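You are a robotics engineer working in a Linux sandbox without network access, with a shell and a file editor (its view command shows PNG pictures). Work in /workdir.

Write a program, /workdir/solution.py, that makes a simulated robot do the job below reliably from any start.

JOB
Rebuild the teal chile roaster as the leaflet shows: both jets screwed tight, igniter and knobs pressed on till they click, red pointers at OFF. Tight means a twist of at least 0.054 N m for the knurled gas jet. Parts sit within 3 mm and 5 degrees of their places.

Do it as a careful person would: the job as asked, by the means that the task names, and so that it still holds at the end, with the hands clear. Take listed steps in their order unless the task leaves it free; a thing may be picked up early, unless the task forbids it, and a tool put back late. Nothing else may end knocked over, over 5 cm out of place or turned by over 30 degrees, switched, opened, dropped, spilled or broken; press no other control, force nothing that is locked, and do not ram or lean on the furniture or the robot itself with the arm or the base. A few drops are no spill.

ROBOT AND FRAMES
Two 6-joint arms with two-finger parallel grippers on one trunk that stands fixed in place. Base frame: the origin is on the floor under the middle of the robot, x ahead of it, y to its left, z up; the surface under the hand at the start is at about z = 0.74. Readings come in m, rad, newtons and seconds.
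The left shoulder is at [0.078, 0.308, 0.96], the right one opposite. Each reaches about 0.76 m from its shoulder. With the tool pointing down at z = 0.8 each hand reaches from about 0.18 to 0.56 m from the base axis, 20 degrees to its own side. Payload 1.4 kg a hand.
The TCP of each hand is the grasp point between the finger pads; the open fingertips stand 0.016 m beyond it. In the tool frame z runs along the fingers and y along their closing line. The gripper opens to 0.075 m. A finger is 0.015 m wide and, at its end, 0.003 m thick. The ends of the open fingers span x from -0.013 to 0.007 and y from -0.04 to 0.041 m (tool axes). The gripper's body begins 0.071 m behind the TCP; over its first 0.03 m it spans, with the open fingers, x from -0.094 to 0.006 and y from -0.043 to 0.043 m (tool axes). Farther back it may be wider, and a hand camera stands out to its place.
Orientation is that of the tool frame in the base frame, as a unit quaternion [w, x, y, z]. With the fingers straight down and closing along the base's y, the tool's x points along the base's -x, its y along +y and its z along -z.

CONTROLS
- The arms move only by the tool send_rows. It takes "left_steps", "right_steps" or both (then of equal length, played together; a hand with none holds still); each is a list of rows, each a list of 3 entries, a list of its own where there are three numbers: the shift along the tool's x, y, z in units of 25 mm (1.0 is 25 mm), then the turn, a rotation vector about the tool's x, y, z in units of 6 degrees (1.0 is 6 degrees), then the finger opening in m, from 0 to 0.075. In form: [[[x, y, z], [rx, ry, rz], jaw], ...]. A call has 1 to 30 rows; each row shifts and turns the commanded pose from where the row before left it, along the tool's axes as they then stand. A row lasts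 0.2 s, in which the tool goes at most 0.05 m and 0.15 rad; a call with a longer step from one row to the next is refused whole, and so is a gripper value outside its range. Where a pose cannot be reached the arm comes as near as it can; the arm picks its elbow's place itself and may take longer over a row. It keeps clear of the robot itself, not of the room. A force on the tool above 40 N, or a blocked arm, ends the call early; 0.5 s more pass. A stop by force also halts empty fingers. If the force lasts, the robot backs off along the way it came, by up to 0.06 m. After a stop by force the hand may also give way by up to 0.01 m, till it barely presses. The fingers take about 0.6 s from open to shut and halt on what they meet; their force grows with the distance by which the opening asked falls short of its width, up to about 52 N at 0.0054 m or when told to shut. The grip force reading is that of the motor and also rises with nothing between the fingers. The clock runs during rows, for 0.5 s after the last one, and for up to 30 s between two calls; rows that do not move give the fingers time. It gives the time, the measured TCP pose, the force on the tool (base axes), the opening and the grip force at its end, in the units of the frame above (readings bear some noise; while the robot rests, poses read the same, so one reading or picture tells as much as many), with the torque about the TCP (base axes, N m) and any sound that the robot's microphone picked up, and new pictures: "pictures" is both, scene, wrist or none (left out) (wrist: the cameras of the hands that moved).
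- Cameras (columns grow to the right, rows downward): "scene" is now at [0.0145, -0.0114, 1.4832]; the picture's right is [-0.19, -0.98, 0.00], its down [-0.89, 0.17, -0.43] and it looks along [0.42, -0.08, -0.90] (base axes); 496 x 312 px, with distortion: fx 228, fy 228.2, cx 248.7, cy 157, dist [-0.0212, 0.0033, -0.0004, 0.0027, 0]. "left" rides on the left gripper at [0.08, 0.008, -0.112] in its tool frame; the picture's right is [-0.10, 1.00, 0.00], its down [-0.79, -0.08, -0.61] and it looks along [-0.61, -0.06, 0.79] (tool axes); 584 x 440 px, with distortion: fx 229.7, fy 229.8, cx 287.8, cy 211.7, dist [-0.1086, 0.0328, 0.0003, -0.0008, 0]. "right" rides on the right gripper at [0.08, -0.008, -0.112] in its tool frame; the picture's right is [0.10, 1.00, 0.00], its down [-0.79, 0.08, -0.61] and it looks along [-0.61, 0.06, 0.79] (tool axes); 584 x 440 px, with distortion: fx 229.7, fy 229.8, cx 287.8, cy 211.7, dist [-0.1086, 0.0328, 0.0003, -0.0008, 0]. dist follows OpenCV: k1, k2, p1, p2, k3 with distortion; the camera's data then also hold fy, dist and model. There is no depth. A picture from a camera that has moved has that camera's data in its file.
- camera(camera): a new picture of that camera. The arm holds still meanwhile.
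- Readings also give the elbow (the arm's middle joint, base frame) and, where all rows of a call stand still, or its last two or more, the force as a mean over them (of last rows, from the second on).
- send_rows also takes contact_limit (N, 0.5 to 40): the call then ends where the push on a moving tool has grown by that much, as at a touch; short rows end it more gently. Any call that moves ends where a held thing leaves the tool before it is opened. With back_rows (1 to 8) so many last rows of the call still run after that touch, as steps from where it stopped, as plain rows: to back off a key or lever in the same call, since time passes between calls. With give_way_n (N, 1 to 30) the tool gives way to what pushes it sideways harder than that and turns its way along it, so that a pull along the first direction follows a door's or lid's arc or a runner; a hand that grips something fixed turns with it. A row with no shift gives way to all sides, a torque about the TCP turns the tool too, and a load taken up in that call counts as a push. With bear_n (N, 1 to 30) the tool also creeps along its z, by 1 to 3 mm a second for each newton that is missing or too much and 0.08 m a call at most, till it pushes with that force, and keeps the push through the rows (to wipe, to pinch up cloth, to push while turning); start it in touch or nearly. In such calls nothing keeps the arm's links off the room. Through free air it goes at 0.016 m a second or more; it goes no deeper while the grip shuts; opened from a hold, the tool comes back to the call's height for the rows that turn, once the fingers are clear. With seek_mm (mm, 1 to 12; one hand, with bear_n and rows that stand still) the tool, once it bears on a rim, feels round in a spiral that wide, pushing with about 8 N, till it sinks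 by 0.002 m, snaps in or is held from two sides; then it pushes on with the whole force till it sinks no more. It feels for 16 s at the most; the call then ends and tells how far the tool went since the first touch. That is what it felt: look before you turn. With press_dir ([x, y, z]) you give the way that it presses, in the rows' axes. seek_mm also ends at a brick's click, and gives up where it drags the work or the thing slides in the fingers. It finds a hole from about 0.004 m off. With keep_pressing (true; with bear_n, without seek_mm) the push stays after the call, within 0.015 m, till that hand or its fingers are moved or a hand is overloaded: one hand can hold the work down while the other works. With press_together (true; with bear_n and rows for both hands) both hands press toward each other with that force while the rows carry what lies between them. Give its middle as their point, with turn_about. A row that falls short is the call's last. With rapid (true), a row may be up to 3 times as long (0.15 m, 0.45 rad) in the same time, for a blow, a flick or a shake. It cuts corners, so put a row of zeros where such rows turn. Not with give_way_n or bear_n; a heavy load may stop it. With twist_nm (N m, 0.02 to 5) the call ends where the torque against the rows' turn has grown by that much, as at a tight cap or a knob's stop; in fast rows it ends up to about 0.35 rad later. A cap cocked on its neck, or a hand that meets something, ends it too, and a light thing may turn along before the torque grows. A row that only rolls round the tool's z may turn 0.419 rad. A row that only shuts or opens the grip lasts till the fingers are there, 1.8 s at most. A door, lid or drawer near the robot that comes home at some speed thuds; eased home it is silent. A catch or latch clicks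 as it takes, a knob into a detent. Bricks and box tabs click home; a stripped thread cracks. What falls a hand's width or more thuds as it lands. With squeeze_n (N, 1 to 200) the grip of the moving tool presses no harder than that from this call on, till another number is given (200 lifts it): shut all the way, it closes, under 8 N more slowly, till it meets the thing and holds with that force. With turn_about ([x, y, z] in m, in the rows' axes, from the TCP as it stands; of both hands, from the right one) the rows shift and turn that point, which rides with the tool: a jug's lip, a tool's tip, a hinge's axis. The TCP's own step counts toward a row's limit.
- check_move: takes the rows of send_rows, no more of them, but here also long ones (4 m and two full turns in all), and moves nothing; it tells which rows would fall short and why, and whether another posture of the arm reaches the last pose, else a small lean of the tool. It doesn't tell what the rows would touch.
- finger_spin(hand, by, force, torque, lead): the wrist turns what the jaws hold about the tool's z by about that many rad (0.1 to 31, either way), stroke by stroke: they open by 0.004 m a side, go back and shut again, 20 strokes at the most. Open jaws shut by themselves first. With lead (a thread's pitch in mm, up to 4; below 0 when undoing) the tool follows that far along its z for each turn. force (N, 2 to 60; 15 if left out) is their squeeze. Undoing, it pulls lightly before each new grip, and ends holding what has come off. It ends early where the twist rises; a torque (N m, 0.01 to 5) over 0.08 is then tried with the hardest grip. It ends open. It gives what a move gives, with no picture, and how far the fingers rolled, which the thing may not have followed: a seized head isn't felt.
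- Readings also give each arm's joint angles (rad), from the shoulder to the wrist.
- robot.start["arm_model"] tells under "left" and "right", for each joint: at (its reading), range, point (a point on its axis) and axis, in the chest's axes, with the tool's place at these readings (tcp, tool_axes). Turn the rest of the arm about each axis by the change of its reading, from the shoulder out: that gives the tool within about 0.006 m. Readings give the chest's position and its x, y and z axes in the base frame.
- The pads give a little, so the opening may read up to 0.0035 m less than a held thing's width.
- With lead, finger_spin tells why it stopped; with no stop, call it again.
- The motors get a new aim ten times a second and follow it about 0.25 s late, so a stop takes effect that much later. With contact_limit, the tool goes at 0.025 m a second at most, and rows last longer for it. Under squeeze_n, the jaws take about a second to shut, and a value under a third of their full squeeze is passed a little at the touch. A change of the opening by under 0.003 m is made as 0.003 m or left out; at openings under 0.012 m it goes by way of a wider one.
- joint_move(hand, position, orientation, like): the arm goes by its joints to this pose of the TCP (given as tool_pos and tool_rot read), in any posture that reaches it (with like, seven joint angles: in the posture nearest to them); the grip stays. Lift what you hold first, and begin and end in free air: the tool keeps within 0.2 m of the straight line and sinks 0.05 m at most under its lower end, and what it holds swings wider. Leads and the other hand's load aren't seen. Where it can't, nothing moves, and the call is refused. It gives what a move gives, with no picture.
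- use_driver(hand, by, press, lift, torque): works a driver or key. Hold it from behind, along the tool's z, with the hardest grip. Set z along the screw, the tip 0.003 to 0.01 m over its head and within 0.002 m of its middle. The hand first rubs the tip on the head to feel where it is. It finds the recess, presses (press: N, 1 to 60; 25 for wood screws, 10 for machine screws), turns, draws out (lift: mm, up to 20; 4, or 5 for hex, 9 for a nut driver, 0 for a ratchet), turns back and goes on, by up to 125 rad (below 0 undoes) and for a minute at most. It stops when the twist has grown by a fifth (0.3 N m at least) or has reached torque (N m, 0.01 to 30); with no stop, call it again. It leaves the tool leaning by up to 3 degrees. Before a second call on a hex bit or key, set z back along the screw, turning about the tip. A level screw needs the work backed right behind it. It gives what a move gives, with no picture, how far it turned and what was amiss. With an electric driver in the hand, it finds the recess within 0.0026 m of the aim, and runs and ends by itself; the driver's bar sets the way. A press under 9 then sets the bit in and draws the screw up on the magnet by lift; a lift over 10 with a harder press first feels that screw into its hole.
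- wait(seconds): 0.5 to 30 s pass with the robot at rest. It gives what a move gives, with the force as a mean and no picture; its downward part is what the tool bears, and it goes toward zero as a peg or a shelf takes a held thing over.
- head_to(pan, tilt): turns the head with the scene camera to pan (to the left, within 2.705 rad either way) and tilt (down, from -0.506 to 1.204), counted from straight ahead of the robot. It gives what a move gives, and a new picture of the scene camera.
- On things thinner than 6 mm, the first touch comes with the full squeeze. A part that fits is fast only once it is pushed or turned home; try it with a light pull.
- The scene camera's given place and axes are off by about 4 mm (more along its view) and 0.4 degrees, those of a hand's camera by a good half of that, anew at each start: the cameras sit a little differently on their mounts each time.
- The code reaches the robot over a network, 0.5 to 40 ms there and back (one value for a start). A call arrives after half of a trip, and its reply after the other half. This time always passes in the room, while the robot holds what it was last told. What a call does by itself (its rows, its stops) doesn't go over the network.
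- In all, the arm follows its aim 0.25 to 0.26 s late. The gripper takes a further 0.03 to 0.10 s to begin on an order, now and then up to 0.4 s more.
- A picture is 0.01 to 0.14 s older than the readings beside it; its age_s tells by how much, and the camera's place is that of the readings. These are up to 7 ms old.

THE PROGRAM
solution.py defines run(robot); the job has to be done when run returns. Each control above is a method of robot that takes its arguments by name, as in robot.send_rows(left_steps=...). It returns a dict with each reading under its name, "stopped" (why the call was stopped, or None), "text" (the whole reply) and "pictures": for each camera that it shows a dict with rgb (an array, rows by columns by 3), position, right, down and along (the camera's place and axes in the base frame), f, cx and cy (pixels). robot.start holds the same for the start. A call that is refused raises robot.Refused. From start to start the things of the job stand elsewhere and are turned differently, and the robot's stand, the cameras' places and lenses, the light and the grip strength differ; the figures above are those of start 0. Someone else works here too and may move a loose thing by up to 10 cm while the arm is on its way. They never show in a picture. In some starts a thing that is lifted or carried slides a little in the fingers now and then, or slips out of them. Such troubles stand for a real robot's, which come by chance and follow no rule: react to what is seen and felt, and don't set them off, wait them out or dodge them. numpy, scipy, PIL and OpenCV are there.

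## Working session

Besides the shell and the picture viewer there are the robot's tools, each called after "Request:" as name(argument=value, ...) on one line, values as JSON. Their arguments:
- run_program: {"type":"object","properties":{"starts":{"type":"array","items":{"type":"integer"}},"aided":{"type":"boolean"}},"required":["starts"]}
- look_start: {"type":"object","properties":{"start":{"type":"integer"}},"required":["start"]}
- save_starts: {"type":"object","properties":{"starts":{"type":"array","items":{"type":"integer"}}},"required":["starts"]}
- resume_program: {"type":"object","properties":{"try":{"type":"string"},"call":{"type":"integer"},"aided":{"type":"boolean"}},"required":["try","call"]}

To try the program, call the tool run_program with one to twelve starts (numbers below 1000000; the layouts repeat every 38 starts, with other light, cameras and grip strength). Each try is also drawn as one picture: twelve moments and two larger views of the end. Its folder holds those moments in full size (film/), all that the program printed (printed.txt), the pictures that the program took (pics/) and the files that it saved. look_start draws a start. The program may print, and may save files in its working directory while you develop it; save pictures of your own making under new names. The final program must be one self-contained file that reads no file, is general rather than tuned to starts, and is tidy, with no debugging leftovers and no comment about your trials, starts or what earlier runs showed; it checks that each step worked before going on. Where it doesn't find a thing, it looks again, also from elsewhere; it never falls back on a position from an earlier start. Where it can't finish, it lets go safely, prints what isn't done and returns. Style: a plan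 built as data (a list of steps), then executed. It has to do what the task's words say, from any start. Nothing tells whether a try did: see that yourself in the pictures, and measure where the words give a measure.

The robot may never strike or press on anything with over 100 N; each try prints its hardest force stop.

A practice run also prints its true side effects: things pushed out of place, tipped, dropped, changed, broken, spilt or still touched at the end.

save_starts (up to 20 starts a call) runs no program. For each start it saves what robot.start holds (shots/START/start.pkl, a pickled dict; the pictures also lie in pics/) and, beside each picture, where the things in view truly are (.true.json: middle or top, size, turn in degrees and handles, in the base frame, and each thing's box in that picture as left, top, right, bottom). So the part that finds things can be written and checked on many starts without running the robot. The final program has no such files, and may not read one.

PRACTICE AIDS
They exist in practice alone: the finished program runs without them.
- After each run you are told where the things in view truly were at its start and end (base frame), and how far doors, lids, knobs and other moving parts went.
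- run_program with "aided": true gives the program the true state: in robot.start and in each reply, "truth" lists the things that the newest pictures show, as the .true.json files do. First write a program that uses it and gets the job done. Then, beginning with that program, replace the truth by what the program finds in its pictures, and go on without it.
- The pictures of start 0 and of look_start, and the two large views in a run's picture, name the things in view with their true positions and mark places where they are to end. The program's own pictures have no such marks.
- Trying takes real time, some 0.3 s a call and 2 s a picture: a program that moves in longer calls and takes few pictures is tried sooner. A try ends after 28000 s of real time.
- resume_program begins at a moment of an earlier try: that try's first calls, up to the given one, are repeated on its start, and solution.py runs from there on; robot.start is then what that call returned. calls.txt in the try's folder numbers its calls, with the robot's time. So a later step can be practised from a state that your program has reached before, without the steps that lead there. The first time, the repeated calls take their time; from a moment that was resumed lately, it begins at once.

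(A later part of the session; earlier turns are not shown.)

```bash
cd /workdir && cat src/84_skills.py
```

```text
# --------------------------------------------------------- moving the parts

# Where to try around a seat, in units of its play, along and across the camera's view.
HOPS = [(0, 0), (1.2, 0), (-1.2, 0), (0.6, 1), (-0.6, -1), (0.6, -1), (-0.6, 1),
        (0, 0), (2.4, 0), (-2.4, 0), (1.8, 1), (-1.8, -1), (1.8, -1), (-1.8, 1), (0, 2), (0, -2)]


def clear_height(grip, grasp, top):
    """By how much the fingers have to rise from a grasp to be clear of what they straddle."""
    return top + 9 - carry(grasp, hand_points(grip.opening)[0])[:, 2].min()


def top_of(kind, pose):
    return carry(pose, kind.surface)[:, 2].max()


def hover(bench, arm, grip, pose):
    """Bring the open hand to rest at a pose above a grasp, and take a picture."""
    arm.jaw = grip.opening
    bench.move(arm, pose)
    arm.settle(pose, tries=1)
    return bench.shoot(arm)


def reach_down(arm, grasp, height):
    """Bring the open hand down to a grasp from that height."""
    if norm((drawn_back(grasp, height) - arm.pose)[:2, 3]) > 2:
        arm.settle(drawn_back(grasp, height), 1.5, 2, PADS[:3, 3])
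    arm.line(grasp)
    arm.settle(grasp, 0.8, 3, PADS[:3, 3])
    note("reached", twist(arm.pose, grasp))
    if arm.pose[2, 3] > grasp[2, 3] + 4:
        arm.failures.append(grasp)
        raise Trouble("something is in the fingers' way")


def close_on(arm, grip, grasp, height):
    """Go down to a grasp and take hold. Gives the pose of the still open hand."""
    reach_down(arm, grasp, height)
    reached = arm.pose
    arm.grip(0, squeeze_n=grip.squeeze)
    note("gripped", arm.width, grip.width, twist(arm.pose, grasp))
    if not grip.fits(arm.width):
        arm.failures.append(grasp)
        raise Trouble("the fingers did not close on the part")
    return reached


def let_go(arm, grip, height):
    arm.relax()
    arm.grip(grip.opening)
    arm.load = None
    arm.line(drawn_back(arm.pose, height))


def by_handle(shot, pose):
    """The pose of the screen as its handle alone tells it, which is what counts for the fingers."""
    guess, shot.bodies = pose @ HANDLE_PLACE, shot.others(SCREEN.shape)
    places = grid(guess[:2, 3], 30, 2).reshape(-1, 3) + (0, 0, guess[2, 3])
    starts = HANDLE.guesses(shot, [at(0, 0, 0, yaw_of(guess) + turn) for turn in range(-12, 13, 4)], places, 1)
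    fit = max((fit_edges(shot, HANDLE, start, spread(4, 1.5, 1, 5), (8, 6, 4, 2, 2)) for start in (guess, *starts)),
              key=lambda fit: fit.score)
    note("handle", fit.score, twist(fit.pose, guess))
    if fit.score < 0.5:
        raise Trouble("the screen's handle can't be made out")
    return fit.pose @ inv(HANDLE_PLACE)


def approach(bench, arm, part, grip, grasp):
    """Measure a part anew from above a grasp on it. Gives the hand's pose for it and the height."""
    planned = part.pose @ grasp
    height = clear_height(grip, planned, top_of(part.kind, part.pose))
    shot = hover(bench, arm, grip, drawn_back(planned, height))
    pose = bench.remeasure(arm, shot, part).pose
    if part.kind is SCREEN and part in bench.loose:
        pose = by_handle(shot, pose)
        part.pose = bench.rest(SCREEN, pose)[0]
    moved = twist(pose @ grasp, planned)
    if part not in bench.loose or norm(moved[:3]) > 12 or norm(moved[3:]) > 0.25:
        raise Trouble(f"the {part.kind.name} is not where it was")
    return pose @ grasp, height


def pick(bench, route):
    arm, part, grip = route.arm, route.part, route.grip
    grasp, height = approach(bench, arm, part, grip, route.grasp)
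    bench.forget(part)
    reached = close_on(arm, grip, grasp, height)
    # The fingers square the part up between them, but not along their faces.
    offset = twist(inv(reached @ PADS) @ grasp @ PADS, np.eye(4)) * (1, 0, 1, 0, 1, 0)
    arm.load, arm.hold, arm.weight = part, grip, part.kind.weight
    arm.held = PADS @ nudge(np.eye(4), offset) @ inv(route.grasp @ PADS)
    arm.line(raised(arm.pose, part.kind.lift + 10))


def rake(bench, part):
    """Roll a lying part out into the open, with one fingertip behind it and the other ahead."""
    cost, arm, start, pull = plan_rake(bench, part)
    note("rake", cost, start, pull)
    if cost > 2 * HOPELESS:
        bench.forget(part)
        raise Trouble(f"no finger gets behind the {part.kind.name}")
    start, height = approach(bench, arm, part, RAKE, inv(part.pose) @ start)
    reach_down(arm, start, height)
    arm.line(pull @ start, 4)
    arm.settle(pull @ start, tries=1)
    part.pose = pull @ part.pose
    arm.line(raised(arm.pose, height + 10))
    bench.remeasure(arm, bench.shoot(arm), part)


def fetch(bench, step):
    """Take up the part for a step that is easiest to bring to its seat, or first set it free."""
    route = min((Route(bench, part, step) for part in bench.search(step.kind)),
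                key=lambda route: route.cost)
    note("route", route.cost, route.arm.side, route.part.pose, route.part.pose @ route.grasp)
    if route.cramped and tilt_of(route.part.pose) > 80 and step.kind in (JET, IGNITER):
        rake(bench, route.part)
    elif route.cost < HOPELESS:
        pick(bench, route)
    else:
        bench.forget(route.part)
        raise Trouble(f"the {step.kind.name} lies where no hand can take it")


def swings(arm):
    """Poses in the tool frame to which a load that is held far from its middle may have swung."""
    if arm.load.kind is SUPPORT:
        return [pivoted(arm.held, angle) for angle in range(-48, 49, 6)]
    if arm.load.kind in (LARGE_RING, LARGE_COVER):
        axis = np.cross(arm.pose[2, :3], (arm.held - PADS)[:3, 3])
        return [pivoted(arm.held, angle, axis / norm(axis)) for angle in (-10, -5, 5, 10, 15, 20)]
    return []


def fit_load(arm, shot, slides, turns, reaches):
    """Fit the part in a hand to a picture. It may have moved between the pads by about so much."""
    def fit(held, start=None):
        lever = np.eye(6)
        lever[:3, 3:] = np.cross(np.eye(3), (held - PADS)[:3, 3]).T
        lever = np.kron(np.eye(2), arm.pose[:3, :3]) @ lever * np.r_[slides, np.radians(turns)]
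        return fit_edges(shot, kind, arm.pose @ held, lever @ lever.T, reaches, start)

    kind, before = arm.load.kind, arm.held
    best = best_nearby(lambda start: fit(before, start), arm.pose @ before)
    if best.score < 0.55 and (starts := swings(arm)):
        swung = max(map(fit, starts), key=lambda fit: fit.score)
        best = swung if swung.score > best.score + 0.1 else best
    note("load " + kind.name, shot, kind, best, twist(inv(arm.pose) @ best.pose, arm.held))
    if best.score > 0.4:
        arm.held = inv(arm.pose) @ best.pose
    if norm(twist(arm.held, before)[3:]) > 0.2:
        raise Trouble(f"the {kind.name} has turned in the fingers")


def watch_load(bench, arm, distance, *fitting):
    """Fit an arm's load to a picture that the other hand takes from the side. Gives the landmarks in it."""
    load = arm.pose @ arm.held
    face = load[:3, 1] if arm.load.kind is SUPPORT else np.array([0, 0.4, 0])
    face = face * np.sign(face @ (0.3, arm.sign, 0))
    try:
        shot = bench.look(bench.other(arm), load[:3, 3], distance, face + (0.2, 0, -0.9))
    except Unseen:
        return []
    if shot.landmarks:
        fit_load(arm, shot, *fitting)
    return shot.landmarks


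def measure_load(bench, arm):
    """Fit the part in the hand. Its own camera sees a support edge on, and little of the screen."""
    shot, kind = bench.shoot(arm), arm.load.kind
    if not arm.hold.fits(arm.width):
        raise Trouble(f"the {kind.name} is no longer in the hand")
    if kind is SUPPORT:
        shot.landmarks += watch_load(bench, arm, 240, (3, 0.1, 3), (0.1, 3, 0.1), (6, 4, 3, 2, 2))
    else:
        fit_load(arm, shot, (2, 0.7, 1.2), (1.5, 3, 2), (9, 6, 4, 3, 2, 2))
    if kind is SCREEN and (arm.pose @ arm.held - arm.pose)[1, 3] * arm.sign < -50:
        shot.landmarks += watch_load(bench, arm, 270, (3, 3, 3), (3, 3, 2), (12, 9, 6, 4, 3, 2, 2))
    return shot


def take_aim(bench, arm, pose, aside):
    """Bring the load to a pose, measuring it so far to the side of there. Gives a picture from there."""
    spot = min((pose @ at(0, y, 0) for y in (aside, -aside)), key=arm.strain)
    bench.move(arm, spot)
    arm.settle(spot, tries=1)
    shot = measure_load(bench, arm)
    if aside:
        arm.settle(pose, tries=1)
        return bench.shoot(arm)
    return shot


def lower(arm, pose):
    """Shake the load down while it sinks, and lean on it a little. Gives the height where it stays."""
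    def height():
        return (arm.pose @ arm.held - pose @ arm.held)[2, 3]

    for push, low in ((0, 2), (2.5, 0)):
        before = np.inf
        while low < height() < before - 1.5:
            before = height()
            arm.shake(arm.aim(raised(pose, max(0, before - 5)), (0, 0, -push)), 0.6)
        arm.weight = 0.0
    return height()


def seek(bench, arm, station):
    """Lower the load to a pose and, while it rests too high, to others around. Tells whether it went in."""
    def hand(height=0.0):
        return at(*shift, height) @ bench.roaster @ place @ inv(arm.held)

    kind, place, depths, shift = arm.load.kind, inv(bench.roaster) @ station, [], (0, 0)
    on_roaster = place[2, 3] > -20
    for hop in HOPS[:8] if kind.steady else HOPS:
        arm.weight = kind.weight
        if depths:
            arm.line(hand(kind.lift + 6))
        if hop == (0, 0):
            shift = (0, 0)
            shot = take_aim(bench, arm, hand(kind.lift + 8), kind.aside * on_roaster)
        if on_roaster and ROASTER not in shot.landmarks and not bench.surveyed:
            raise Unseen("the roaster is not where it was")
        ahead = (bench.roaster @ place - shot.pose)[:2, 3]
        shift = kind.play * np.array([ahead, ahead[::-1] * (-1, 1)]).T @ hop / norm(ahead)
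        arm.settle(hand(kind.lift), 0.5, 4, arm.held[:3, 3])
        note("poised", bench, arm, place, shift)
        if kind is SCREEN:
            arm.settle(hand(), 0.5, 4, arm.held[:3, 3])    # nothing guides it, so it is steered all the way
            note("lowered", bench, arm, place, 0.0)
            return True
        depths.append(lower(arm, hand()))
        note("lowered", bench, arm, place, depths[-1])
        if depths[-1] < (max(0.55 * kind.rim, max(depths) - 0.7 * kind.rim) if on_roaster else 6):
            return True
    arm.failures.append(hand())
    return False


def set_down(bench, arm):
    part = arm.load
    part.pose = arm.pose @ arm.held
    let_go(arm, arm.hold, clear_height(arm.hold, arm.pose, top_of(part.kind, part.pose)))
    bench.loose.append(part)
    return part


def put_back(bench):
    """Set the part in the hand down where it was taken."""
    seek(bench, bench.carrier, bench.carrier.load.pose)
    part = set_down(bench, bench.carrier)
    part.pose = bench.rest(part.kind, part.pose)[0]


def sits_right(step, pose, room):
    off, turn = (pose - step.seat)[:3, 3], wrap(yaw_of(inv(step.seat) @ pose), step.kind.symmetry)
    note("confirm", off, tilt_of(pose), turn)
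    return (norm(off[:2]) < room and abs(off[2]) < max(3, 0.4 * step.kind.rim) and tilt_of(pose) < step.kind.lean
            and (abs(turn) < 4.2 or step.kind.symmetry == ROUND))


def confirm(bench, arm, step, part):
    """Look whether a part sits on its seat, if in doubt from more sides, and book it so."""
    # At first the part is asked to sit well inside the 3 mm, since this measure has its own error.
    room = min(3.0, 2.2 + 0.25 * bench.rejected.count(step))
    guess, poses = inv(bench.roaster) @ part.pose, []
    for directions in ((RIGHTWARD, LEFTWARD), (FORWARD, DOWNWARD)):
        if (pose := bench.inspect(arm, step.kind, guess, directions)) is not None:
            poses.append(pose)
            mean = nudge(pose, twist(poses[0], pose) / 2)
            part.pose = bench.roaster @ mean
            if sits_right(step, mean, room):
                bench.loose.remove(part)
                return bench.fitted.append(step)
    if not poses:
        bench.forget(part)
    bench.rejected.append(step)
    raise Trouble(f"the {step.kind.name} does not sit right")


def deliver(bench, step):
    """Bring the part in the hand to its seat, or to where a hand can take it better."""
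    arm, part = bench.carrier, bench.carrier.load
    route = Route(bench, part, step)
    note("station", route.cost, route.final, route.station)
    if route.cost > 2 * HOPELESS:
        return put_back(bench)
    if not seek(bench, arm, route.station) and not part.kind.steady:
        if part.pose[2, 3] < ROASTER.level - 20:
            put_back(bench)
        raise Trouble(f"the {part.kind.name} does not go into its seat")
    set_down(bench, arm)
    if route.final:
        confirm(bench, arm, step, part)
    else:
        part.pose = bench.rest(part.kind, part.pose)[0]


# ----------------------------------------------------- fastening the parts

SWING = 109.0    # degrees that the wrist rolls to either side


def take_seated(bench, arm, grip, grasp, top):
    """Take hold of something on the roaster, by a grasp and below a top in the roaster's frame."""
    height = clear_height(grip, grasp, top)
    shot = hover(bench, arm, grip, raised(bench.roaster @ grasp, height))
    if ROASTER not in shot.landmarks and not bench.surveyed:
        raise Unseen("the roaster is not where it was")
    close_on(arm, grip, bench.roaster @ grasp, height)
    return height


def screw(bench, step):
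    """Screw a jet down in strokes of the wrist, until it holds against three fresh grips running."""
    def grasp(yaw):
        point = carry(bench.roaster @ step.seat, (0, 0, max(0.5, 3 - turned / 360)))
        return pinch(point, arm.heading(point) + yaw)

    def roll(start, angle):
        """Turn clockwise. Gives the twist in N m, as the motor and the joint's lag tell it."""
        arm.play([arm.aim(grasp(yaw)) for yaw in np.linspace(start, start - angle, angle // 8 + 2)[1:]])
        lag = (arm.command - arm.bias - arm.q)[5]
        return (arm.reply[arm.side + "_torque"][2] + lag * STIFFNESS[5] / 1000) / 2

    def regrip(yaw):
        """Open, roll back if the wrist is near its limit, and close again."""
        arm.relax()
        arm.grip(grip.opening)
        if yaw < 31 - SWING:
            arm.follow([arm.aim(grasp(back)) for back in np.linspace(yaw, SWING, 20)], 46)
            yaw = SWING
        arm.settle(grasp(yaw), 1.2, 2)
        arm.grip(0, squeeze_n=grip.squeeze)
        if not grip.fits(arm.width):
            raise Trouble("the fingers did not close on the jet")
        return yaw

    grip, turned, holds, last_hold = Grip(None, 13.7, 23, 30), 0, 0, 0
    arm = bench.nearer_arm(carry(bench.roaster, step.seat[:3, 3]))
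    take_seated(bench, arm, grip, inv(bench.roaster) @ grasp(-20), top_of(JET, step.seat))
    arm.grip(grip.opening)
    idle, yaw = np.mean([roll(start, 20) for start in (-20, -40, -60)]), -80
    while holds < 3:
        if turned > 1700:
            raise Trouble("the jet does not get tight")
        if yaw < 31 - SWING or (holds and last_hold == turned):
            yaw = regrip(yaw)
        angle = 31 if 45 < turned < 1000 and not holds else 8
        effort = roll(yaw, angle) - idle
        yaw, turned = yaw - angle, turned + angle
        if effort > 0.1:
            holds, last_hold = holds + 1, turned
        elif turned > last_hold + 32:
            holds = 0
        note("screw", turned, effort, idle, arm.width, twist(arm.pose, grasp(yaw)))
    let_go(arm, grip, 25)


def press(bench, step):
    """Push a part home, harder and harder until it clicks."""
    kind, relief, options = step.kind, bench.relief(without=step), []
    for arm, grip in itertools.product(bench.arms, kind.grips[-2:]):
        grasps = (bench.roaster @ step.seat @ kind.turns[:, None] @ grip.poses).reshape(-1, 4, 4)
        cost = hand_costs(arm, grasps, grip.opening, relief) + 15 * (grip is not kind.grips[-1])
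        cost[cost < np.inf] += np.minimum(arm.strain(arm.overshoot(grasps[cost < np.inf], (0, 0, -28))), 100)
        options.append((cost.min(), arm, grip, grasps[cost.argmin()]))
    cost, arm, grip, grasp = min(options, key=lambda option: option[0])
    note("press", cost, arm.side, grasp, grip.width)
    height = take_seated(bench, arm, grip, inv(bench.roaster) @ grasp, top_of(kind, step.seat))
    pose, clicks = arm.pose, arm.clicks
    for force in range(8, 37, 4):
        arm.follow([arm.aim(pose, (0, 0, -force))], 15)
        arm.shake(arm.command, np.interp(force, (16, 28), (0, 0.7)))
        note("push", force, twist(arm.pose, pose), arm.clicks - clicks)
        if arm.clicks > clicks:
            return let_go(arm, grip, height)
    arm.failures.append(grasp)
    raise Trouble(f"the {kind.name} does not click")


# ------------------------------------------------------ sliding the roaster

STRETCH = 12.0    # by so much the arm gives before the roaster follows


def drag(bench, arm, grip, shift):
    """Pull the roaster along the table, bearing some of its weight and building up the force that it takes."""
    goal, force, lift, bench.surveyed = frame(shift) @ arm.pose, 9.0, 6.0, False
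    for _ in range(14):
        before = arm.pose
        left = (goal - before)[:3, 3] * (1, 1, 0)
        if left @ shift < 8 * norm(shift) or (before - goal)[2, 3] > 5:
            break
        way = left / norm(left)
        pose = frame(-way * max(0, norm(left) - 20)) @ goal
        try:
            arm.follow([arm.aim(pose, way * force + (0, 0, lift))], 15)
        except Blocked:
            lift = min(lift + 2, 12)
        if not grip.fits(arm.width):
            raise Trouble("the roaster has slipped out of the fingers")
        bench.calibration.put(ROASTER, frame((arm.pose - before)[:3, 3]) @ bench.roaster, 6, 3)
        force = np.clip(force + 0.15 * (pose - arm.pose)[:3, 3] @ way, 0, 17)
    note("drag", arm.pose, twist(arm.pose, goal), force, lift, arm.width)


def towing_grasp(bench, arm, shift):
    """A grasp on the igniter's socket or, if need be, on the burner's collar, with room for the pull."""
    across, options = wrap(yaw_of(bench.roaster), 180) - 90 * arm.sign, []
    for point, yaw, grip in (((*SOCKET, 1.5), -45 * arm.sign, Grip(None, 18.8, 33)),
                             ((42.6, 0, 0.5), across, Grip(None, 4.8, 19, risk=50))):
        point = carry(bench.roaster, point)
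        grasps = pinches(point, [yaw], range(0, 50, 3))
        cost = (arm.strain(grasps) + arm.strain(raised(grasps, 20)) + 0.5 * tilt_of(grasps) + grip.risk
                + np.minimum(arm.strain(at(shift - 25, 0, 0) @ grasps), 60)
                + 30 * sum(norm(pose[:3, 3] - point) < 50 for pose in arm.failures))
        options.append((cost.min(), grip, grasps[cost.argmin()]))
    cost, grip, grasp = min(options, key=lambda option: option[0])
    if cost == np.inf:
        raise Trouble("the roaster is out of reach")
    return grip, grasp


def bring_roaster(bench):
    """Slide the roaster straight in, to where upright hands can work on it."""
    arm = bench.nearer_arm(bench.roaster[:3, 3])
    lane = carry(bench.roaster, (-32, 0, 0))[1]
    goal = 345 if abs(yaw_of(bench.roaster)) < 90 else 320
    for _ in range(10):
        if bench.roaster[0, 3] < goal + 18:
            return
        shift = max(-100, goal - bench.roaster[0, 3]) - STRETCH
        grip, grasp = towing_grasp(bench, arm, shift)
        take_seated(bench, arm, grip, inv(bench.roaster) @ grasp, 9)
        try:
            drag(bench, arm, grip, np.array([shift, np.clip(lane - grasp[1, 3], -10, 10), 0]))
        except Trouble:
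            arm.failures.append(grasp)
            raise
        let_go(arm, grip, 35)
        if ROASTER not in bench.shoot(arm).landmarks:
            bench.survey_roaster(arm)
    raise Trouble("the roaster does not come within reach")
```

```bash
cd /workdir && cat src/05_dev.py src/10_geometry.py src/20_arm.py src/50_roaster.py src/54_parts.py src/70_arm.py
```

```text
def note(*a, **k):
    pass


import itertools
from contextlib import suppress
from dataclasses import dataclass
from functools import cache, cached_property

import cv2
import numpy as np
from scipy.linalg import block_diag
from scipy.spatial import ConvexHull
from scipy.spatial.transform import Rotation


class Trouble(Exception):
    """A step did not work out."""


class Unseen(Trouble):
    """A thing is out of view."""


class Blocked(Trouble):
    """An arm does not get where it is sent."""


# ---------------------------------------------------------------- geometry
# Lengths are in mm, poses are 4 x 4 matrices, and a twist is a shift and a
# rotation vector in base axes, taken about the pose's own origin.

def frame(p=(0, 0, 0), w=(0, 0, 0)):
    T = np.eye(4)
    T[:3, :3] = cv2.Rodrigues(np.array(w, float))[0]
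    T[:3, 3] = p
    return T


def at(x, y, z, yaw=0.0):
    return frame((x, y, z), (0, 0, np.radians(yaw)))


def inv(T):
    return np.linalg.inv(T)


def carry(T, points):
    """Points as one pose, or each of many, carries them."""
    if T.ndim > 2:
        return points @ T[..., :3, :3].swapaxes(-1, -2) + T[..., None, :3, 3]
    return np.asarray(points, float) @ T[:3, :3].T + T[:3, 3]


def twist(A, B):
    """The twist that takes pose B to pose A."""
    turn = Rotation.from_matrix(A[:3, :3] @ B[:3, :3].T).as_rotvec()
    return np.r_[A[:3, 3] - B[:3, 3], turn]


def nudge(T, d):
    out = frame(w=d[3:]) @ T
    out[..., :3, 3] = T[..., :3, 3] + d[:3]
    return out


def raised(T, height):
    return at(0, 0, height) @ T


def yaw_of(T):
    return np.degrees(np.arctan2(T[1, 0] - T[0, 1], T[0, 0] + T[1, 1]))


def tilt_of(T):
    return np.degrees(np.arccos(np.clip(abs(T[..., 2, 2]), 0, 1)))


def wrap(angle, period=360.0):
    return (angle + period / 2) % period - period / 2


def norm(v):
    return np.linalg.norm(v, axis=-1)


def hand_pose(p, yaw=0.0, lean=0.0):
    """Fingers down at p, turned by yaw, their tips leaning ahead."""
    return at(*p, yaw) @ frame(w=(0, -np.radians(lean), 0)) @ np.diag([-1.0, 1, -1, 1])


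# -------------------------------------------------------------- kinematics

SHOULDER = {"left": np.array([60.0, 300, 960]), "right": np.array([60.0, -300, 960])}
LINKS = (0.0, 20.0, 264.0, 252.2, 73.9, 0.0)    # along x, before each joint
AXES = np.eye(3)[[2, 1, 1, 1, 2, 0]]
FLANGE = frame((166.4, 0, -44), (0, np.pi / 2, 0))
LOW = np.array([-2.0, -3.0, 0.25, -1.29, -1.5, -2.05])
HIGH = np.array([2.0, 0.45, 2.7, 1.77, 1.5, 2.05])
STIFFNESS = np.array([80e3, 80e3, 80e3, 10e3, 10e3, 10e3])    # N mm / rad


def forward(side, q):
    """Tool pose and Jacobian at the joint angles q."""
    T = frame(SHOULDER[side])
    points, axes = [], []
    for link, axis, angle in zip(LINKS, AXES, q):
        T = T @ frame((link, 0, 0), axis * angle)
        points.append(T[:3, 3])
        axes.append(T[:3, :3] @ axis)
    T = T @ FLANGE
    return T, np.vstack([np.cross(axes, T[:3, 3] - points).T, np.transpose(axes)])


def inverse(side, T, least_bend=0.0):
    """Joint angles for one pose or many.

    A pose that would stretch the elbow beyond least_bend is drawn in toward
    the shoulder at the same height."""
    x, z = T[..., :3, 0], T[..., :3, 2]
    w = T[..., :3, 3] - FLANGE[0, 3] * z + FLANGE[2, 3] * x - SHOULDER[side]
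    swing = np.arctan2(w[..., 1], w[..., 0])
    out = np.stack([np.cos(swing), np.sin(swing), 0 * swing], -1)
    down = np.arctan2(-z[..., 2], (z * out).sum(-1))
    aside = np.arcsin(np.clip(np.cross(out, z)[..., 2], -1, 1))
    k = np.sin(down)[..., None] * out + np.cos(down)[..., None] * [0, 0, 1]
    roll = np.arctan2((x * np.cross(k, z)).sum(-1), -(x * k).sum(-1))
    a, b = LINKS[2:4]
    r = norm(w[..., :2]) - LINKS[1] - LINKS[4] * np.cos(down)
    h = w[..., 2] + LINKS[4] * np.sin(down)
    r = np.minimum(r, np.sqrt(np.maximum(a * a + b * b + 2 * a * b * np.cos(least_bend) - h * h, 1)))
    bend = np.arccos(np.clip((r * r + h * h - a * a - b * b) / (2 * a * b), -1, 1))
    lift = -np.arctan2(h, r) - np.arctan2(b * np.sin(bend), a + b * np.cos(bend))
    return np.stack([swing, lift, bend, down - lift - bend, aside, roll], -1)


def skeleton(side, T):
    """Points along the middle of an arm, from its elbow to its gripper, for one pose or many."""
    q = inverse(side, T)
    swing, slopes = q[..., :1], np.cumsum(q[..., 1:4], -1)
    out, drop = (np.cumsum(LINKS[2:5] * share(slopes), -1) for share in (np.cos, np.sin))
    joints = np.stack([(LINKS[1] + out) * np.cos(swing), (LINKS[1] + out) * np.sin(swing), -drop], -1)
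    joints = np.concatenate([SHOULDER[side] + joints, carry(T, np.array([(-35, 0, -55)]))], -2)
    return np.concatenate(np.linspace(joints[..., :-1, :], joints[..., 1:, :], 5), -2)


# ------------------------------------------------------------- the roaster
# Its frame: origin in the middle of the burner on the top face, x toward the
# back, y to the left of someone who stands at the knobs.

STUDS = [(0.0, 22.3), (0.0, -22.3)]
SOCKET = (-75.1, 0.0)
STEMS = [(-139.8, 56.0), (-139.8, -56.0)]
SLOT_ANGLES = (45, 135, 225, 315)


class Roaster:
    name, level, swell = "roaster", 800.0, 0.001
    body = [box(TEAL, (-175, 110), (-125, 125), (-54, -1)),
            box(METAL, (-99, 104), (-118, 118), (-2, -0.7))]
    fittings = ([Tube(METAL, 45, 0, 6.6, 40.2), Tube(METAL, 9.4, 0, 8.7, pose=at(*SOCKET, 0))]
                + [Tube(BRASS, 5.5, 110, 130, pose=at(0, -70, -29) @ ALONG_X)]
                + [Tube(BRASS, 3, 0, 9, pose=at(*p, 0)) for p in STUDS]
                + [Tube(BRASS, 3, 0, 17, pose=at(*p, 0)) for p in STEMS]
                + [box(METAL, (86, 117), (-7.5, 7.5), (0, 16.3), at(0, 0, 0, a))
                   for a in SLOT_ANGLES])
    shape = body + fittings

    def __init__(self):
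        """Rows of point, tangent, band, order (1 a step, 2 a line) and sign."""
        def oblong(x0, x1, half, z, step):
            return outline(np.array([(x0, -half, z), (x1, -half, z),
                                     (x1, half, z), (x0, half, z)]), step)

        plain, dark, paint = (BLACK, 1, 0), (BLACK, 1, 1), (BLACK, 2, -1)
        marks = [(oblong(-99.2, 104.3, 118.1, -0.7, 6), (TEAL, 1, -1)),
                 (circle((0, 0, 6.6), 45.1, 6), plain), (circle((0, 0, 6.6), 40.2, 5), plain),
                 (circle((*SOCKET, 8.7), 2.8, 2), dark), (circle((*SOCKET, 8.7), 9.4, 4), plain)]
        marks += [(carry_edges(at(0, 0, 0, a), oblong(89.6, 113.7, 3.75, 16.3, 3)), dark)
                  for a in SLOT_ANGLES]
        strokes = [(-2.1, 37.6, 7.1, 37.6), (-2.1, 31, 7.1, 31), (-2.1, 26, 7.1, 26),
                   (2.5, 35.8, 2.5, 32.8), (-0.6, -25.5, 5.2, -25.5), (-0.6, -26.5, -0.6, -30.5),
                   (27.9, 0.6, 34.3, 0.6), (34.3, -0.4, 34.3, -3.9),
                   (27.9, -6.4, 34.3, -6.4), (34.3, -7.4, 34.3, -10.9)]
        lettering = np.vstack([segment((a, b, 0), (c, d, 0), 2.5) for a, b, c, d in strokes]
                              + [circle((2.3, -35, 0), 2.9, 3), circle((31.1, 7.1, 0), 3.2, 3)])
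        for stem in STEMS:
            marks += [(circle((*stem, 0.3), 6.9, 3), (BRASS, 1, 1)),
                      (carry_edges(at(*stem, 0), lettering), paint)]
        self.edges = np.vstack([np.c_[rows, np.tile(kind, (len(rows), 1))] for rows, kind in marks])

    def measure(self, shot, pose, reach):
        edges = carry_edges(pose, self.edges)
        edges = edges[shot.sees(edges[:, :3], self.shape, pose, slack=3)]
        if len(edges) < 10:
            raise Unseen("the roaster is out of view")
        pixels, normals = edge_normals(shot, edges)
        band, order, sign = edges[:, 6].astype(int), edges[:, 7:8], edges[:, 8:9]
        profile = edge_profiles(shot, shot.bands, pixels, normals, reach)
        profile = profile[np.arange(len(edges)), :, band]
        response = np.where(order == 1, profile[:, 5:-1] - profile[:, 1:-5],
                            profile[:, 3:-3] - (profile[:, 6:] + profile[:, :-6]) / 2)
        response = np.where(sign == 0, abs(response), response * sign)
        return edges[:, :3], pixels, normals, *best_peaks(response, reach)

    def candidates(self, shot, guess, reach, step, turns, count):
        """The poses around a guess at which the teal in the picture fits best."""
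        offsets, poses, scores = grid((0, 0), reach, step).reshape(-1, 3), [], []
        for turn in turns:
            pose = guess @ at(0, 0, 0, turn)
            points = carry(pose, grid((-32, 0), (216, 180), 12).reshape(-1, 3))
            points = points[shot.sees(points, self.shape, pose, slack=40)]
            if len(points) == 0:
                raise Unseen("the roaster is out of view")
            rays = (points - shot.eye) / norm(points - shot.eye)[:, None]
            depth, colour = cast([(self.body, pose)], shot.eye, rays)
            points[colour != NOTHING] = (shot.eye + rays * depth[:, None])[colour != NOTHING]
            teal, _ = shot.likeness_at(TEAL, points + offsets[:, None])
            scores.append(teal @ np.where(colour == TEAL, 1.0, -0.7) / max(1, (colour == TEAL).sum()))
            poses += [frame(offset) @ pose for offset in offsets]
        scores, poses = np.concatenate(scores), np.array(poses)
        return poses[best_apart(poses[:, :3, 3], scores, 2 * step, count)]


ROASTER = Roaster()


# --------------------------------------------------------------- the parts
# A part's frame has its origin under its middle, as it sits on the roaster.

ROUND = 15    # a round part is taken to look the same after every turn of so many degrees
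LEANS = range(-20, 56, 5)
CLEAR = {BLACK: 0.3, RED: 0.1, WOOD: 0.22}    # the contrast at which a mark is taken to be seen


@dataclass(eq=False)
class Grip:
    poses: np.ndarray    # of the hand, in the part's frame
    width: float
    opening: int
    squeeze: int = 200
    risk: float = 0.0    # what it costs on top, if the hold is poor

    def fits(self, width):
        return abs(width - self.width) < 3.5


def pinches(point, yaws=(0,), leans=LEANS):
    return np.array([pinch(point, yaw, lean) for yaw in yaws for lean in leans])


def table_pinches(rest, places, yaws, leans, gap=1.7):
    """Grasps on a part that lies so, with the fingertips just off the table."""
    return inv(rest) @ np.vstack([pinches((x, y, gap), yaws, leans) for x, y in places])


def plate(corners):
    """A black piece that stands in the x-z plane."""
    return Hull(BLACK, [(x, y, z) for x, z in corners for y in (-3.65, 3.65)])


def lying(radius, middle):
    return at(-middle, 0, radius) @ ALONG_X


def headings(rest, period, step):
    """The distinct attitudes of a part that rests so and, upright, has this symmetry."""
    return [at(0, 0, 0, yaw) @ rest for yaw in range(0, period if abs(rest[2, 2]) > 0.9 else 360, step)]


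@dataclass(eq=False)
class Kind(Model):
    name: str
    shape: list
    grips: list
    lift: float                 # so far above its seat, it is clear of it
    count: int = 1
    weight: float = 0.0         # N
    symmetry: int = ROUND
    marks: int = 0              # so many of its last solids tell how it is turned
    play: float = 2.0           # so far off its seat, it still goes in
    rim: float = 5.0            # so far above its seat it rests if it does not
    steady: bool = False        # whether it stays put if it is let go up there
    aside: float = 0.0          # so far beside its seat, it stands out against what is behind it
    enough: float = 1.2         # how much outline and colour together prove it to be there
    rests: tuple = (np.eye(4),)    # the ways in which it lies on flat ground
    homes: tuple = ()           # its places in the stand
    spare_turns: tuple = ()     # turns at which a seat can hold it between two grasps

    def __post_init__(self):
        super().__init__(self.name, self.shape)
        self.turns = np.array([at(0, 0, 0, yaw) for yaw in range(0, 360, self.symmetry)])
        self.surface = points_on(self.shape, 6)
        self.radius = int(norm(self.surface[:, :2]).max())
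        self.lean = 2.5 + 150 / norm(self.surface).max()    # so aslant it may seem on its seat

    def best_turn(self, shot, pose):
        """The pose turned about the part's own axis to where its marks stand out, and whether they do."""
        poses = pose @ np.array([at(0, 0, 0, yaw) for yaw in np.arange(-0.5, 0.5, 1 / 180) * self.symmetry])
        contrast = np.zeros(len(poses))
        for mark in self.shape[len(self.shape) - self.marks:]:
            inside, around = (shot.sample(shot.bands, shot.project(carry(poses, points)))[..., mark.colour]
                              for points in (mark.core(), halo(mark)))
            contrast += np.maximum(0, inside.mean(1) - np.percentile(around, 80, axis=1)) / CLEAR[mark.colour]
        return (poses[contrast.argmax()], True) if contrast.max() > 1 else (pose, not self.marks)

    def rest_like(self, pose):
        """The way of lying that this pose comes close to, if any."""
        return next((rest for rest in self.rests if rest[2, :3] @ pose[2, :3] > 0.87), None)

    def in_view(self, shot, pose, pixels=0):
        """Whether a picture shows most of the part, and at least so large."""
        points = carry(pose, self.surface)
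        return (norm(pose[:3, 3] - shot.eye) < 420 and np.ptp(shot.project(points), axis=0).max() > pixels
                and shot.sees(points, self.shape).mean() > 0.62)


@dataclass(eq=False)
class Part:
    kind: Kind
    pose: np.ndarray
    doubtful: bool = False    # whether it may lie in another way than one picture suggested


UPRIGHT, ROLLED, FALLEN = np.eye(4), lying(7.3, 6), lying(6, 19)
FLAT = [at(0, 38 * sign, 3.65) @ frame(w=(sign * np.pi / 2, 0, 0)) for sign in (1, -1)]
JET = Kind(
    "gas jet", [Tube(BRASS, 7.6, 0, 11.8), cone(BRASS, (7.4, 11.8), (2, 15.4)), Tube(BLACK, 3, -0.1, 0)],
    [Grip(pinches((0, 0, 3.5)), 13.7, 25, 25),
     Grip(table_pinches(ROLLED, [(0, 0)], (0, 180), range(-30, 56, 5), 3.5), 13.7, 25, 25, risk=20)],
    lift=9, count=2, play=1.5, enough=1.1, rests=[UPRIGHT, ROLLED],
    homes=[at(x, 110, 22) for x in (-23, 23)])
IGNITER = Kind(
    "igniter", [Tube(WHITE, 6.3, 10, 29), Tube(WHITE, 2.9, 29, 31.5), Tube(BRASS, 2.7, 0, 10)],
    [Grip(table_pinches(FALLEN, [(-3, y) for y in (-2, 0, 2)], (75, 90, 105, 255, 270, 285), (0, 20, 40)),
          31.5, 42, 25),
     Grip(table_pinches(FALLEN, [(x, 0) for x in (-5, 0, 6)], (0, 180), range(-30, 56, 5)), 10.6, 19, 40),
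     Grip(pinches((0, 0, 14), leans=range(-45, 56, 5)), 10.6, 26, 40)],
    lift=12, play=1.5, rim=7, aside=24, rests=[UPRIGHT, FALLEN], homes=[at(0, 60, 13)])
BURNER = Kind(
    "burner body", [Tube(METAL, 56.6, 18, 24), Tube(METAL, 49.9, 0, 18), Tube(METAL, 35, 24, 28, 31),
                    Tube(METAL, 14.5, 24, 37), Tube(METAL, 9.5, 37, 43),
                    *(Tube(BLACK, 3.1, 24, 24.3, pose=at(0, y, 0)) for y in (22, -22))],
    [Grip(pinches((0, 0, 26), range(0, 180, 10)), 28.6, 44),
     Grip(pinches((0, 0, 38.5), range(0, 180, 10), range(60, 80, 4)), 18.5, 36)],
    lift=20, weight=2.3, symmetry=180, marks=2, steady=True)
LARGE_RING = Kind(
    "large flame ring", [Tube(BRASS, 56.6, -0.5, 13.5, 37.2)],
    [Grip(pinches((0, 46.6, 5.5), (0, 180)), 19.2, 34)], lift=10, weight=4.0, steady=True)
LARGE_COVER = Kind(
    "large flame cover", [Tube(BLACK, 60, 7.6, 9.8, 30), Tube(BLACK, 35, 0, 7.6, 32)],
    [Grip(pinches((0, 45, 3), (0, 180)), 30.2, 44)], lift=10, weight=2.5, steady=True)
SMALL_RING = Kind(
    "small flame ring", [Tube(BRASS, 19.1, 0.4, 15.1, 12.3)],
    [Grip(pinches((0, 0, 4)), 35.8, 46)], lift=12, weight=0.8, rim=6, steady=True)
SMALL_COVER = Kind(
    "small flame cover", [Tube(BLACK, 22, 8, 12.6), Tube(BLACK, 9.5, 0, 8)],
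    [Grip(pinches((0, 0, 3)), 42.6, 56)], lift=11, weight=0.8, rim=6, steady=True, aside=85)
SUPPORT = Kind(
    "pan support", [plate([(-11.5, 0), (11.5, 0), (11.5, 69.5), (-11.5, 69.5)]),
                    plate([(11.5, 48), (20.5, 58), (20.5, 69.5), (11.5, 69.5)]),
                    plate([(20.5, 58), (50, 64), (50, 69.5), (20.5, 69.5)]),
                    plate([(-11.5, 69.5), (-4, 69.5), (-4, 77), (-11.5, 77)])],
    [Grip(pinches((0, 0, 24), leans=range(-30, 46, 5)), 7.6, 24),
     Grip(np.vstack([table_pinches(rest, [(0, 0)], (90, 270), range(-30, 56, 5)) for rest in FLAT]),
          23, 36, risk=20)],
    lift=20, count=4, weight=0.6, symmetry=360, play=1.8, rim=16, rests=FLAT,
    homes=[at(0, y, 6) for y in (11, -29, -69, -109)], spare_turns=(0, 180))
KNOB = Kind(
    "gas knob", [Tube(WHITE, 19.8, 0, 13.5), box(WHITE, (-17.7, 17.7), (-5.5, 5.5), (13.5, 27.5)),
                 box(RED, (2.5, 15.5), (-1.5, 1.5), (27.5, 27.8))],
    [Grip(pinches((0, 0, 4), range(0, 360, 15)), 38.6, 54), Grip(pinches((0, 0, 16), (0, 180)), 10.9, 28)],
    lift=18, count=2, weight=0.3, symmetry=360, marks=1, rim=14)
HANDLE_PLACE = at(141.3, 0, 26.2)
HANDLE = Model("handle", [Tube(WOOD, 9.7, -28, 28, pose=ALONG_X), Tube(WOOD, 7, -30.7, 30.7, pose=ALONG_X)])
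SCREEN = Kind(
    "roasting screen", [Tube(METAL, 101.6, 2.5, 4.1, 93.5), Tube(METAL, 99, 0.8, 6, 96.6),
                        Tube(WOOD, 9.7, -29, 29, pose=HANDLE_PLACE @ ALONG_X)],
    # Its handle is pinched from end to end, so that it cannot swing down between the pads.
    [Grip(np.array([HANDLE_PLACE @ hand_pose((0, 0, 0), yaw, lean) @ at(-10.5, 0, -5)
                    for yaw in (90, 270) for lean in range(-10, 56, 5)]), 61.4, 75)],
    lift=9, weight=2.3, symmetry=360, marks=1, enough=1.42, spare_turns=(90, 180, 270))
KINDS = (SCREEN, LARGE_COVER, LARGE_RING, BURNER, SUPPORT, SMALL_COVER, KNOB, SMALL_RING, IGNITER, JET)


# ------------------------------------------------------------------ an arm

TRAVEL_HEIGHT = 845.0    # nothing of the hand or its load goes lower between two places
EASY_BEND = 0.85         # an elbow that is bent less reads badly and may stall
TRUNK = (170, 860)       # the hand is kept ahead of this x or above this z
DITHER = np.outer([1, -0.85, 0.7, -0.55, 0.4, -0.25, 0.1, 0], [12, 16, -16, 16, 16, 16]) / 1000


class Arm:
    """Moves one arm between true poses, through its joint angles."""

    def __init__(self, robot, side, calibration):
        self.robot, self.side, self.calibration = robot, side, calibration
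        self.sign = np.sign(SHOULDER[side][1])
        self.take(robot.start)
        self.mount = inv(forward(side, self.q)[0]) @ camera_pose(robot.start["pictures"][side])
        self.lens_shift = np.zeros(3)
        self.command = self.q     # the joint angles last asked for
        self.bias = np.zeros(6)   # by how much they lead the readings at rest
        self.jaw = 75.0           # the opening asked for
        self.load = None          # the part in the hand
        self.hold = None          # the grip that holds it
        self.held = np.eye(4)     # its pose in the tool frame
        self.weight = 0.0         # how much of it the arm bears
        self.adrift = False       # whether rows fell short, which leaves the command unknown
        self.clicks = 0
        self.failures = []        # poses of the hand that did not work

    def take(self, reply):
        read = frame(1000 * np.array(reply[self.side + "_tool_pos"]))
        w, x, y, z = reply[self.side + "_tool_rot"]
        read[:3, :3] = Rotation.from_quat([x, y, z, w]).as_matrix()
        self.reply, self.q = reply, inverse(self.side, read)
        self.width = 1000 * reply[self.side + "_width"]

    @property
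    def pose(self):
        return self.calibration.pose(self.side, self.q)

    def heading(self, point):
        return np.degrees(np.arctan2(*(point - SHOULDER[self.side])[1::-1]))

    def angles(self, poses, least_bend=LOW[2]):
        return self.calibration.angles(self.side, poses, least_bend)

    def strain(self, poses):
        """A cost for each pose that grows near the arm's limits and is infinite beyond them."""
        q = self.angles(poses, 0.0)
        margin = np.minimum(q - LOW, HIGH - q).min(-1)
        bend = np.minimum(q[..., 2], inverse(self.side, poses)[..., 2])
        room = (carry(poses, HAND_CORNERS)[..., ::2] - TRUNK).max(-1).min(-1)
        cost = (100 * np.maximum(0, 1.05 - bend) ** 2 + 300 * np.maximum(0, 0.22 - margin) ** 2
                + 0.1 * np.maximum(0, 25 - room) ** 2 + 20 * np.maximum(0, -2.0 - q[..., 1]))
        return np.where((margin > 0.03) & (bend > LOW[2]) & (room > 5), cost, np.inf)

    def aim(self, pose, force=(0, 0, 0), least_bend=LOW[2]):
        """The joint angles to ask for, for the hand to carry its load at a pose and push so."""
        q = np.clip(self.angles(pose, least_bend), LOW, HIGH)
        lift = np.array([0, 0, self.weight])
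        wrench = np.r_[lift + force, np.cross(pose[:3, :3] @ self.held[:3, 3], lift)]
        return q + self.bias + forward(self.side, q)[1].T @ wrench / STIFFNESS

    def overshoot(self, poses, force):
        """The poses that have to be asked for, for the hand to push so at each of these."""
        return np.reshape([self.calibration.pose(self.side, self.aim(pose, force)) for pose in poses], (-1, 4, 4))

    def rows(self, path):
        """The argument of a call with one row for each set of joint angles."""
        poses = np.array([forward(self.side, q)[0] for q in (self.command, *path)])
        steps = inv(poses[:-1]) @ poses[1:]
        turns = Rotation.from_matrix(steps[:, :3, :3]).as_rotvec(degrees=True)
        return {self.side + "_steps": [[shift.tolist(), turn.tolist(), self.jaw / 1000]
                                       for shift, turn in zip(steps[:, :3, 3] / 25, turns / 6)]}

    def can_follow(self, path):
        """Whether the robot finds a path clear of itself."""
        path = np.array(path)[np.linspace(0, len(path) - 1, 30).round().astype(int)]
        return "fall short" not in self.robot.check_move(**self.rows(path))["text"]

    def play(self, path, **options):
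        path = np.clip(path, LOW - 0.03, HIGH + 0.01)
        for piece in np.split(path, range(30, len(path), 30)):
            self.take(self.robot.send_rows(**self.rows(piece), **options))
            self.command = self.q if self.reply["stopped"] else piece[-1]
            self.clicks += any(sound in self.reply["text"] for sound in ("snap", "click"))
            self.adrift |= "out of reach" in self.reply["text"]
            if why := self.reply["stopped"]:
                raise (Blocked if "blocked" in why else Trouble)(f"the {self.side} arm stopped: {why}")
            if "meet the other arm" in self.reply["text"]:
                self.anchor()
                raise Blocked("the arms are in each other's way")
        if self.adrift:
            self.anchor()

    def anchor(self):
        """Command the pose where the hand is."""
        position, orientation, like = (self.reply[f"{self.side}_{name}"]
                                       for name in ("tool_pos", "tool_rot", "joint angles"))
        self.command = self.q
        with suppress(self.robot.Refused):
            self.take(self.robot.joint_move(hand=self.side, position=position, orientation=orientation, like=like))
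            self.adrift = False

    def paced(self, path, pace):
        """Rows through these joint angles at up to so many mm a row, easing in and out."""
        path = np.array([self.command, *path])
        poses = [forward(self.side, q)[0] for q in path]
        steps = np.array([twist(b, a) for a, b in zip(poses, poses[1:])])
        costs = np.max([norm(steps[:, :3]), 320 * norm(steps[:, 3:]),
                        250 * abs(np.diff(path, axis=0)).max(1)], 0) / pace
        marks = np.r_[0, np.cumsum(costs + 1e-6)]
        count = int(np.ceil(marks[-1])) + 2
        speeds = np.minimum(1, np.minimum(np.arange(count), np.arange(count)[::-1]) * 0.4 + 0.3)
        times = np.cumsum(speeds) / speeds.sum() * marks[-1]
        return np.transpose([np.interp(times, marks, joint) for joint in path.T])

    def follow(self, path, pace=40.0):
        self.play(self.paced(path, pace))

    def straight(self, start, end):
        """Joint angles along a line. Where it rises, the elbow is not stretched further."""
        lower = min(start, end, key=lambda pose: pose[2, 3])
        upright = norm(twist(end, start)[:2]) < 3
        least_bend = min(EASY_BEND, self.angles(lower)[2] - 0.15) if upright else 0
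        step = twist(end, start)
        count = int(max(norm(step[:3]) / 15, norm(step[3:]) / 0.06)) + 1
        return [self.aim(nudge(start, step * k / count), least_bend=max(LOW[2], least_bend))
                for k in range(1, count + 1)]

    def line(self, pose, pace=25.0):
        self.follow(self.straight(self.pose, pose), pace)

    def outline(self):
        """Points on the hand and its load, in the tool frame. The load may turn between the pads."""
        load = [carry(pivoted(self.held, angle), self.load.kind.surface) for angle in (-25, 0, 25) if self.load]
        return np.vstack([*hand_points(round(self.width)), *load])

    def way_to(self, pose, relief):
        """A path straight up, across above everything on the way, and straight down to the pose."""
        points, floor = self.outline(), TRAVEL_HEIGHT

        def aloft(T):
            return raised(T, max(0, floor - carry(T, points)[:, 2].min()))

        def eased(T):
            return self.calibration.pose(self.side, self.angles(aloft(T), EASY_BEND))

        for floor in np.arange(floor, 1000, 12):
            q0, q1 = self.angles(eased(self.pose)), self.angles(eased(pose))
            across = np.array([eased(self.calibration.pose(self.side, q))
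                               for q in np.linspace(q0, q1, int(abs(q1 - q0).max() / 0.05) + 2)])
            if relief.clearance(across, points, 22).min() > 20:
                break
        return (self.straight(self.pose, aloft(self.pose)) + [self.aim(T) for T in across]
                + self.straight(aloft(pose), pose))

    def shake(self, q, size=1.0):
        """Ask for these joint angles, and shake the joints' friction off."""
        lead = self.paced([q], 20)[:-1] if abs(q - self.command).max() > 0.025 else []
        self.play([*lead, *q + size * DITHER])

    def settle(self, pose, within=0.6, tries=4, point=(0, 0, 0)):
        """Correct until a point of the hand is in place."""
        for k in range(tries):
            self.shake(self.aim(pose))
            lag = np.clip(self.angles(pose), LOW, HIGH) - self.q
            self.bias = np.clip(self.bias + (0.5 if k else 0.8) * lag, -0.08, 0.08)
            error = carry(pose, point) - carry(self.pose, point)
            if norm(error[:2]) < within and abs(error[2]) < 2 * within:
                break

    def relax(self):
        """Stop pushing and carrying, so that the arm does not spring when it lets go."""
        self.weight = 0.0
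        self.follow([self.q + self.bias], 20)

    def grip(self, opening, **options):
        self.jaw = float(np.clip(opening, 0, 75))
        self.play([self.command], **options)

    def shoot(self, bodies):
        picture = self.robot.camera(camera=self.side)["pictures"][self.side]
        self.q = inverse(self.side, camera_pose(picture) @ inv(self.mount))
        self.calibration.moved_to(self.side, self.q)
        shot = Shot(picture, None)
        self.locate(shot, bodies)
        return shot

    def locate(self, shot, bodies):
        """Give a shot the camera's pose and the bodies in view, as they are known by now."""
        hand = self.pose
        shot.pose = hand @ frame(self.lens_shift) @ self.mount
        shot.bodies = [(hand_shape(round(self.width)), hand), *bodies]

    def spread_at(self, point):
        """The covariance with which the camera tells the pose of a thing at this point."""
        return self.calibration.spread(self.calibration.sensitivity(self.side, self.q, point))
```

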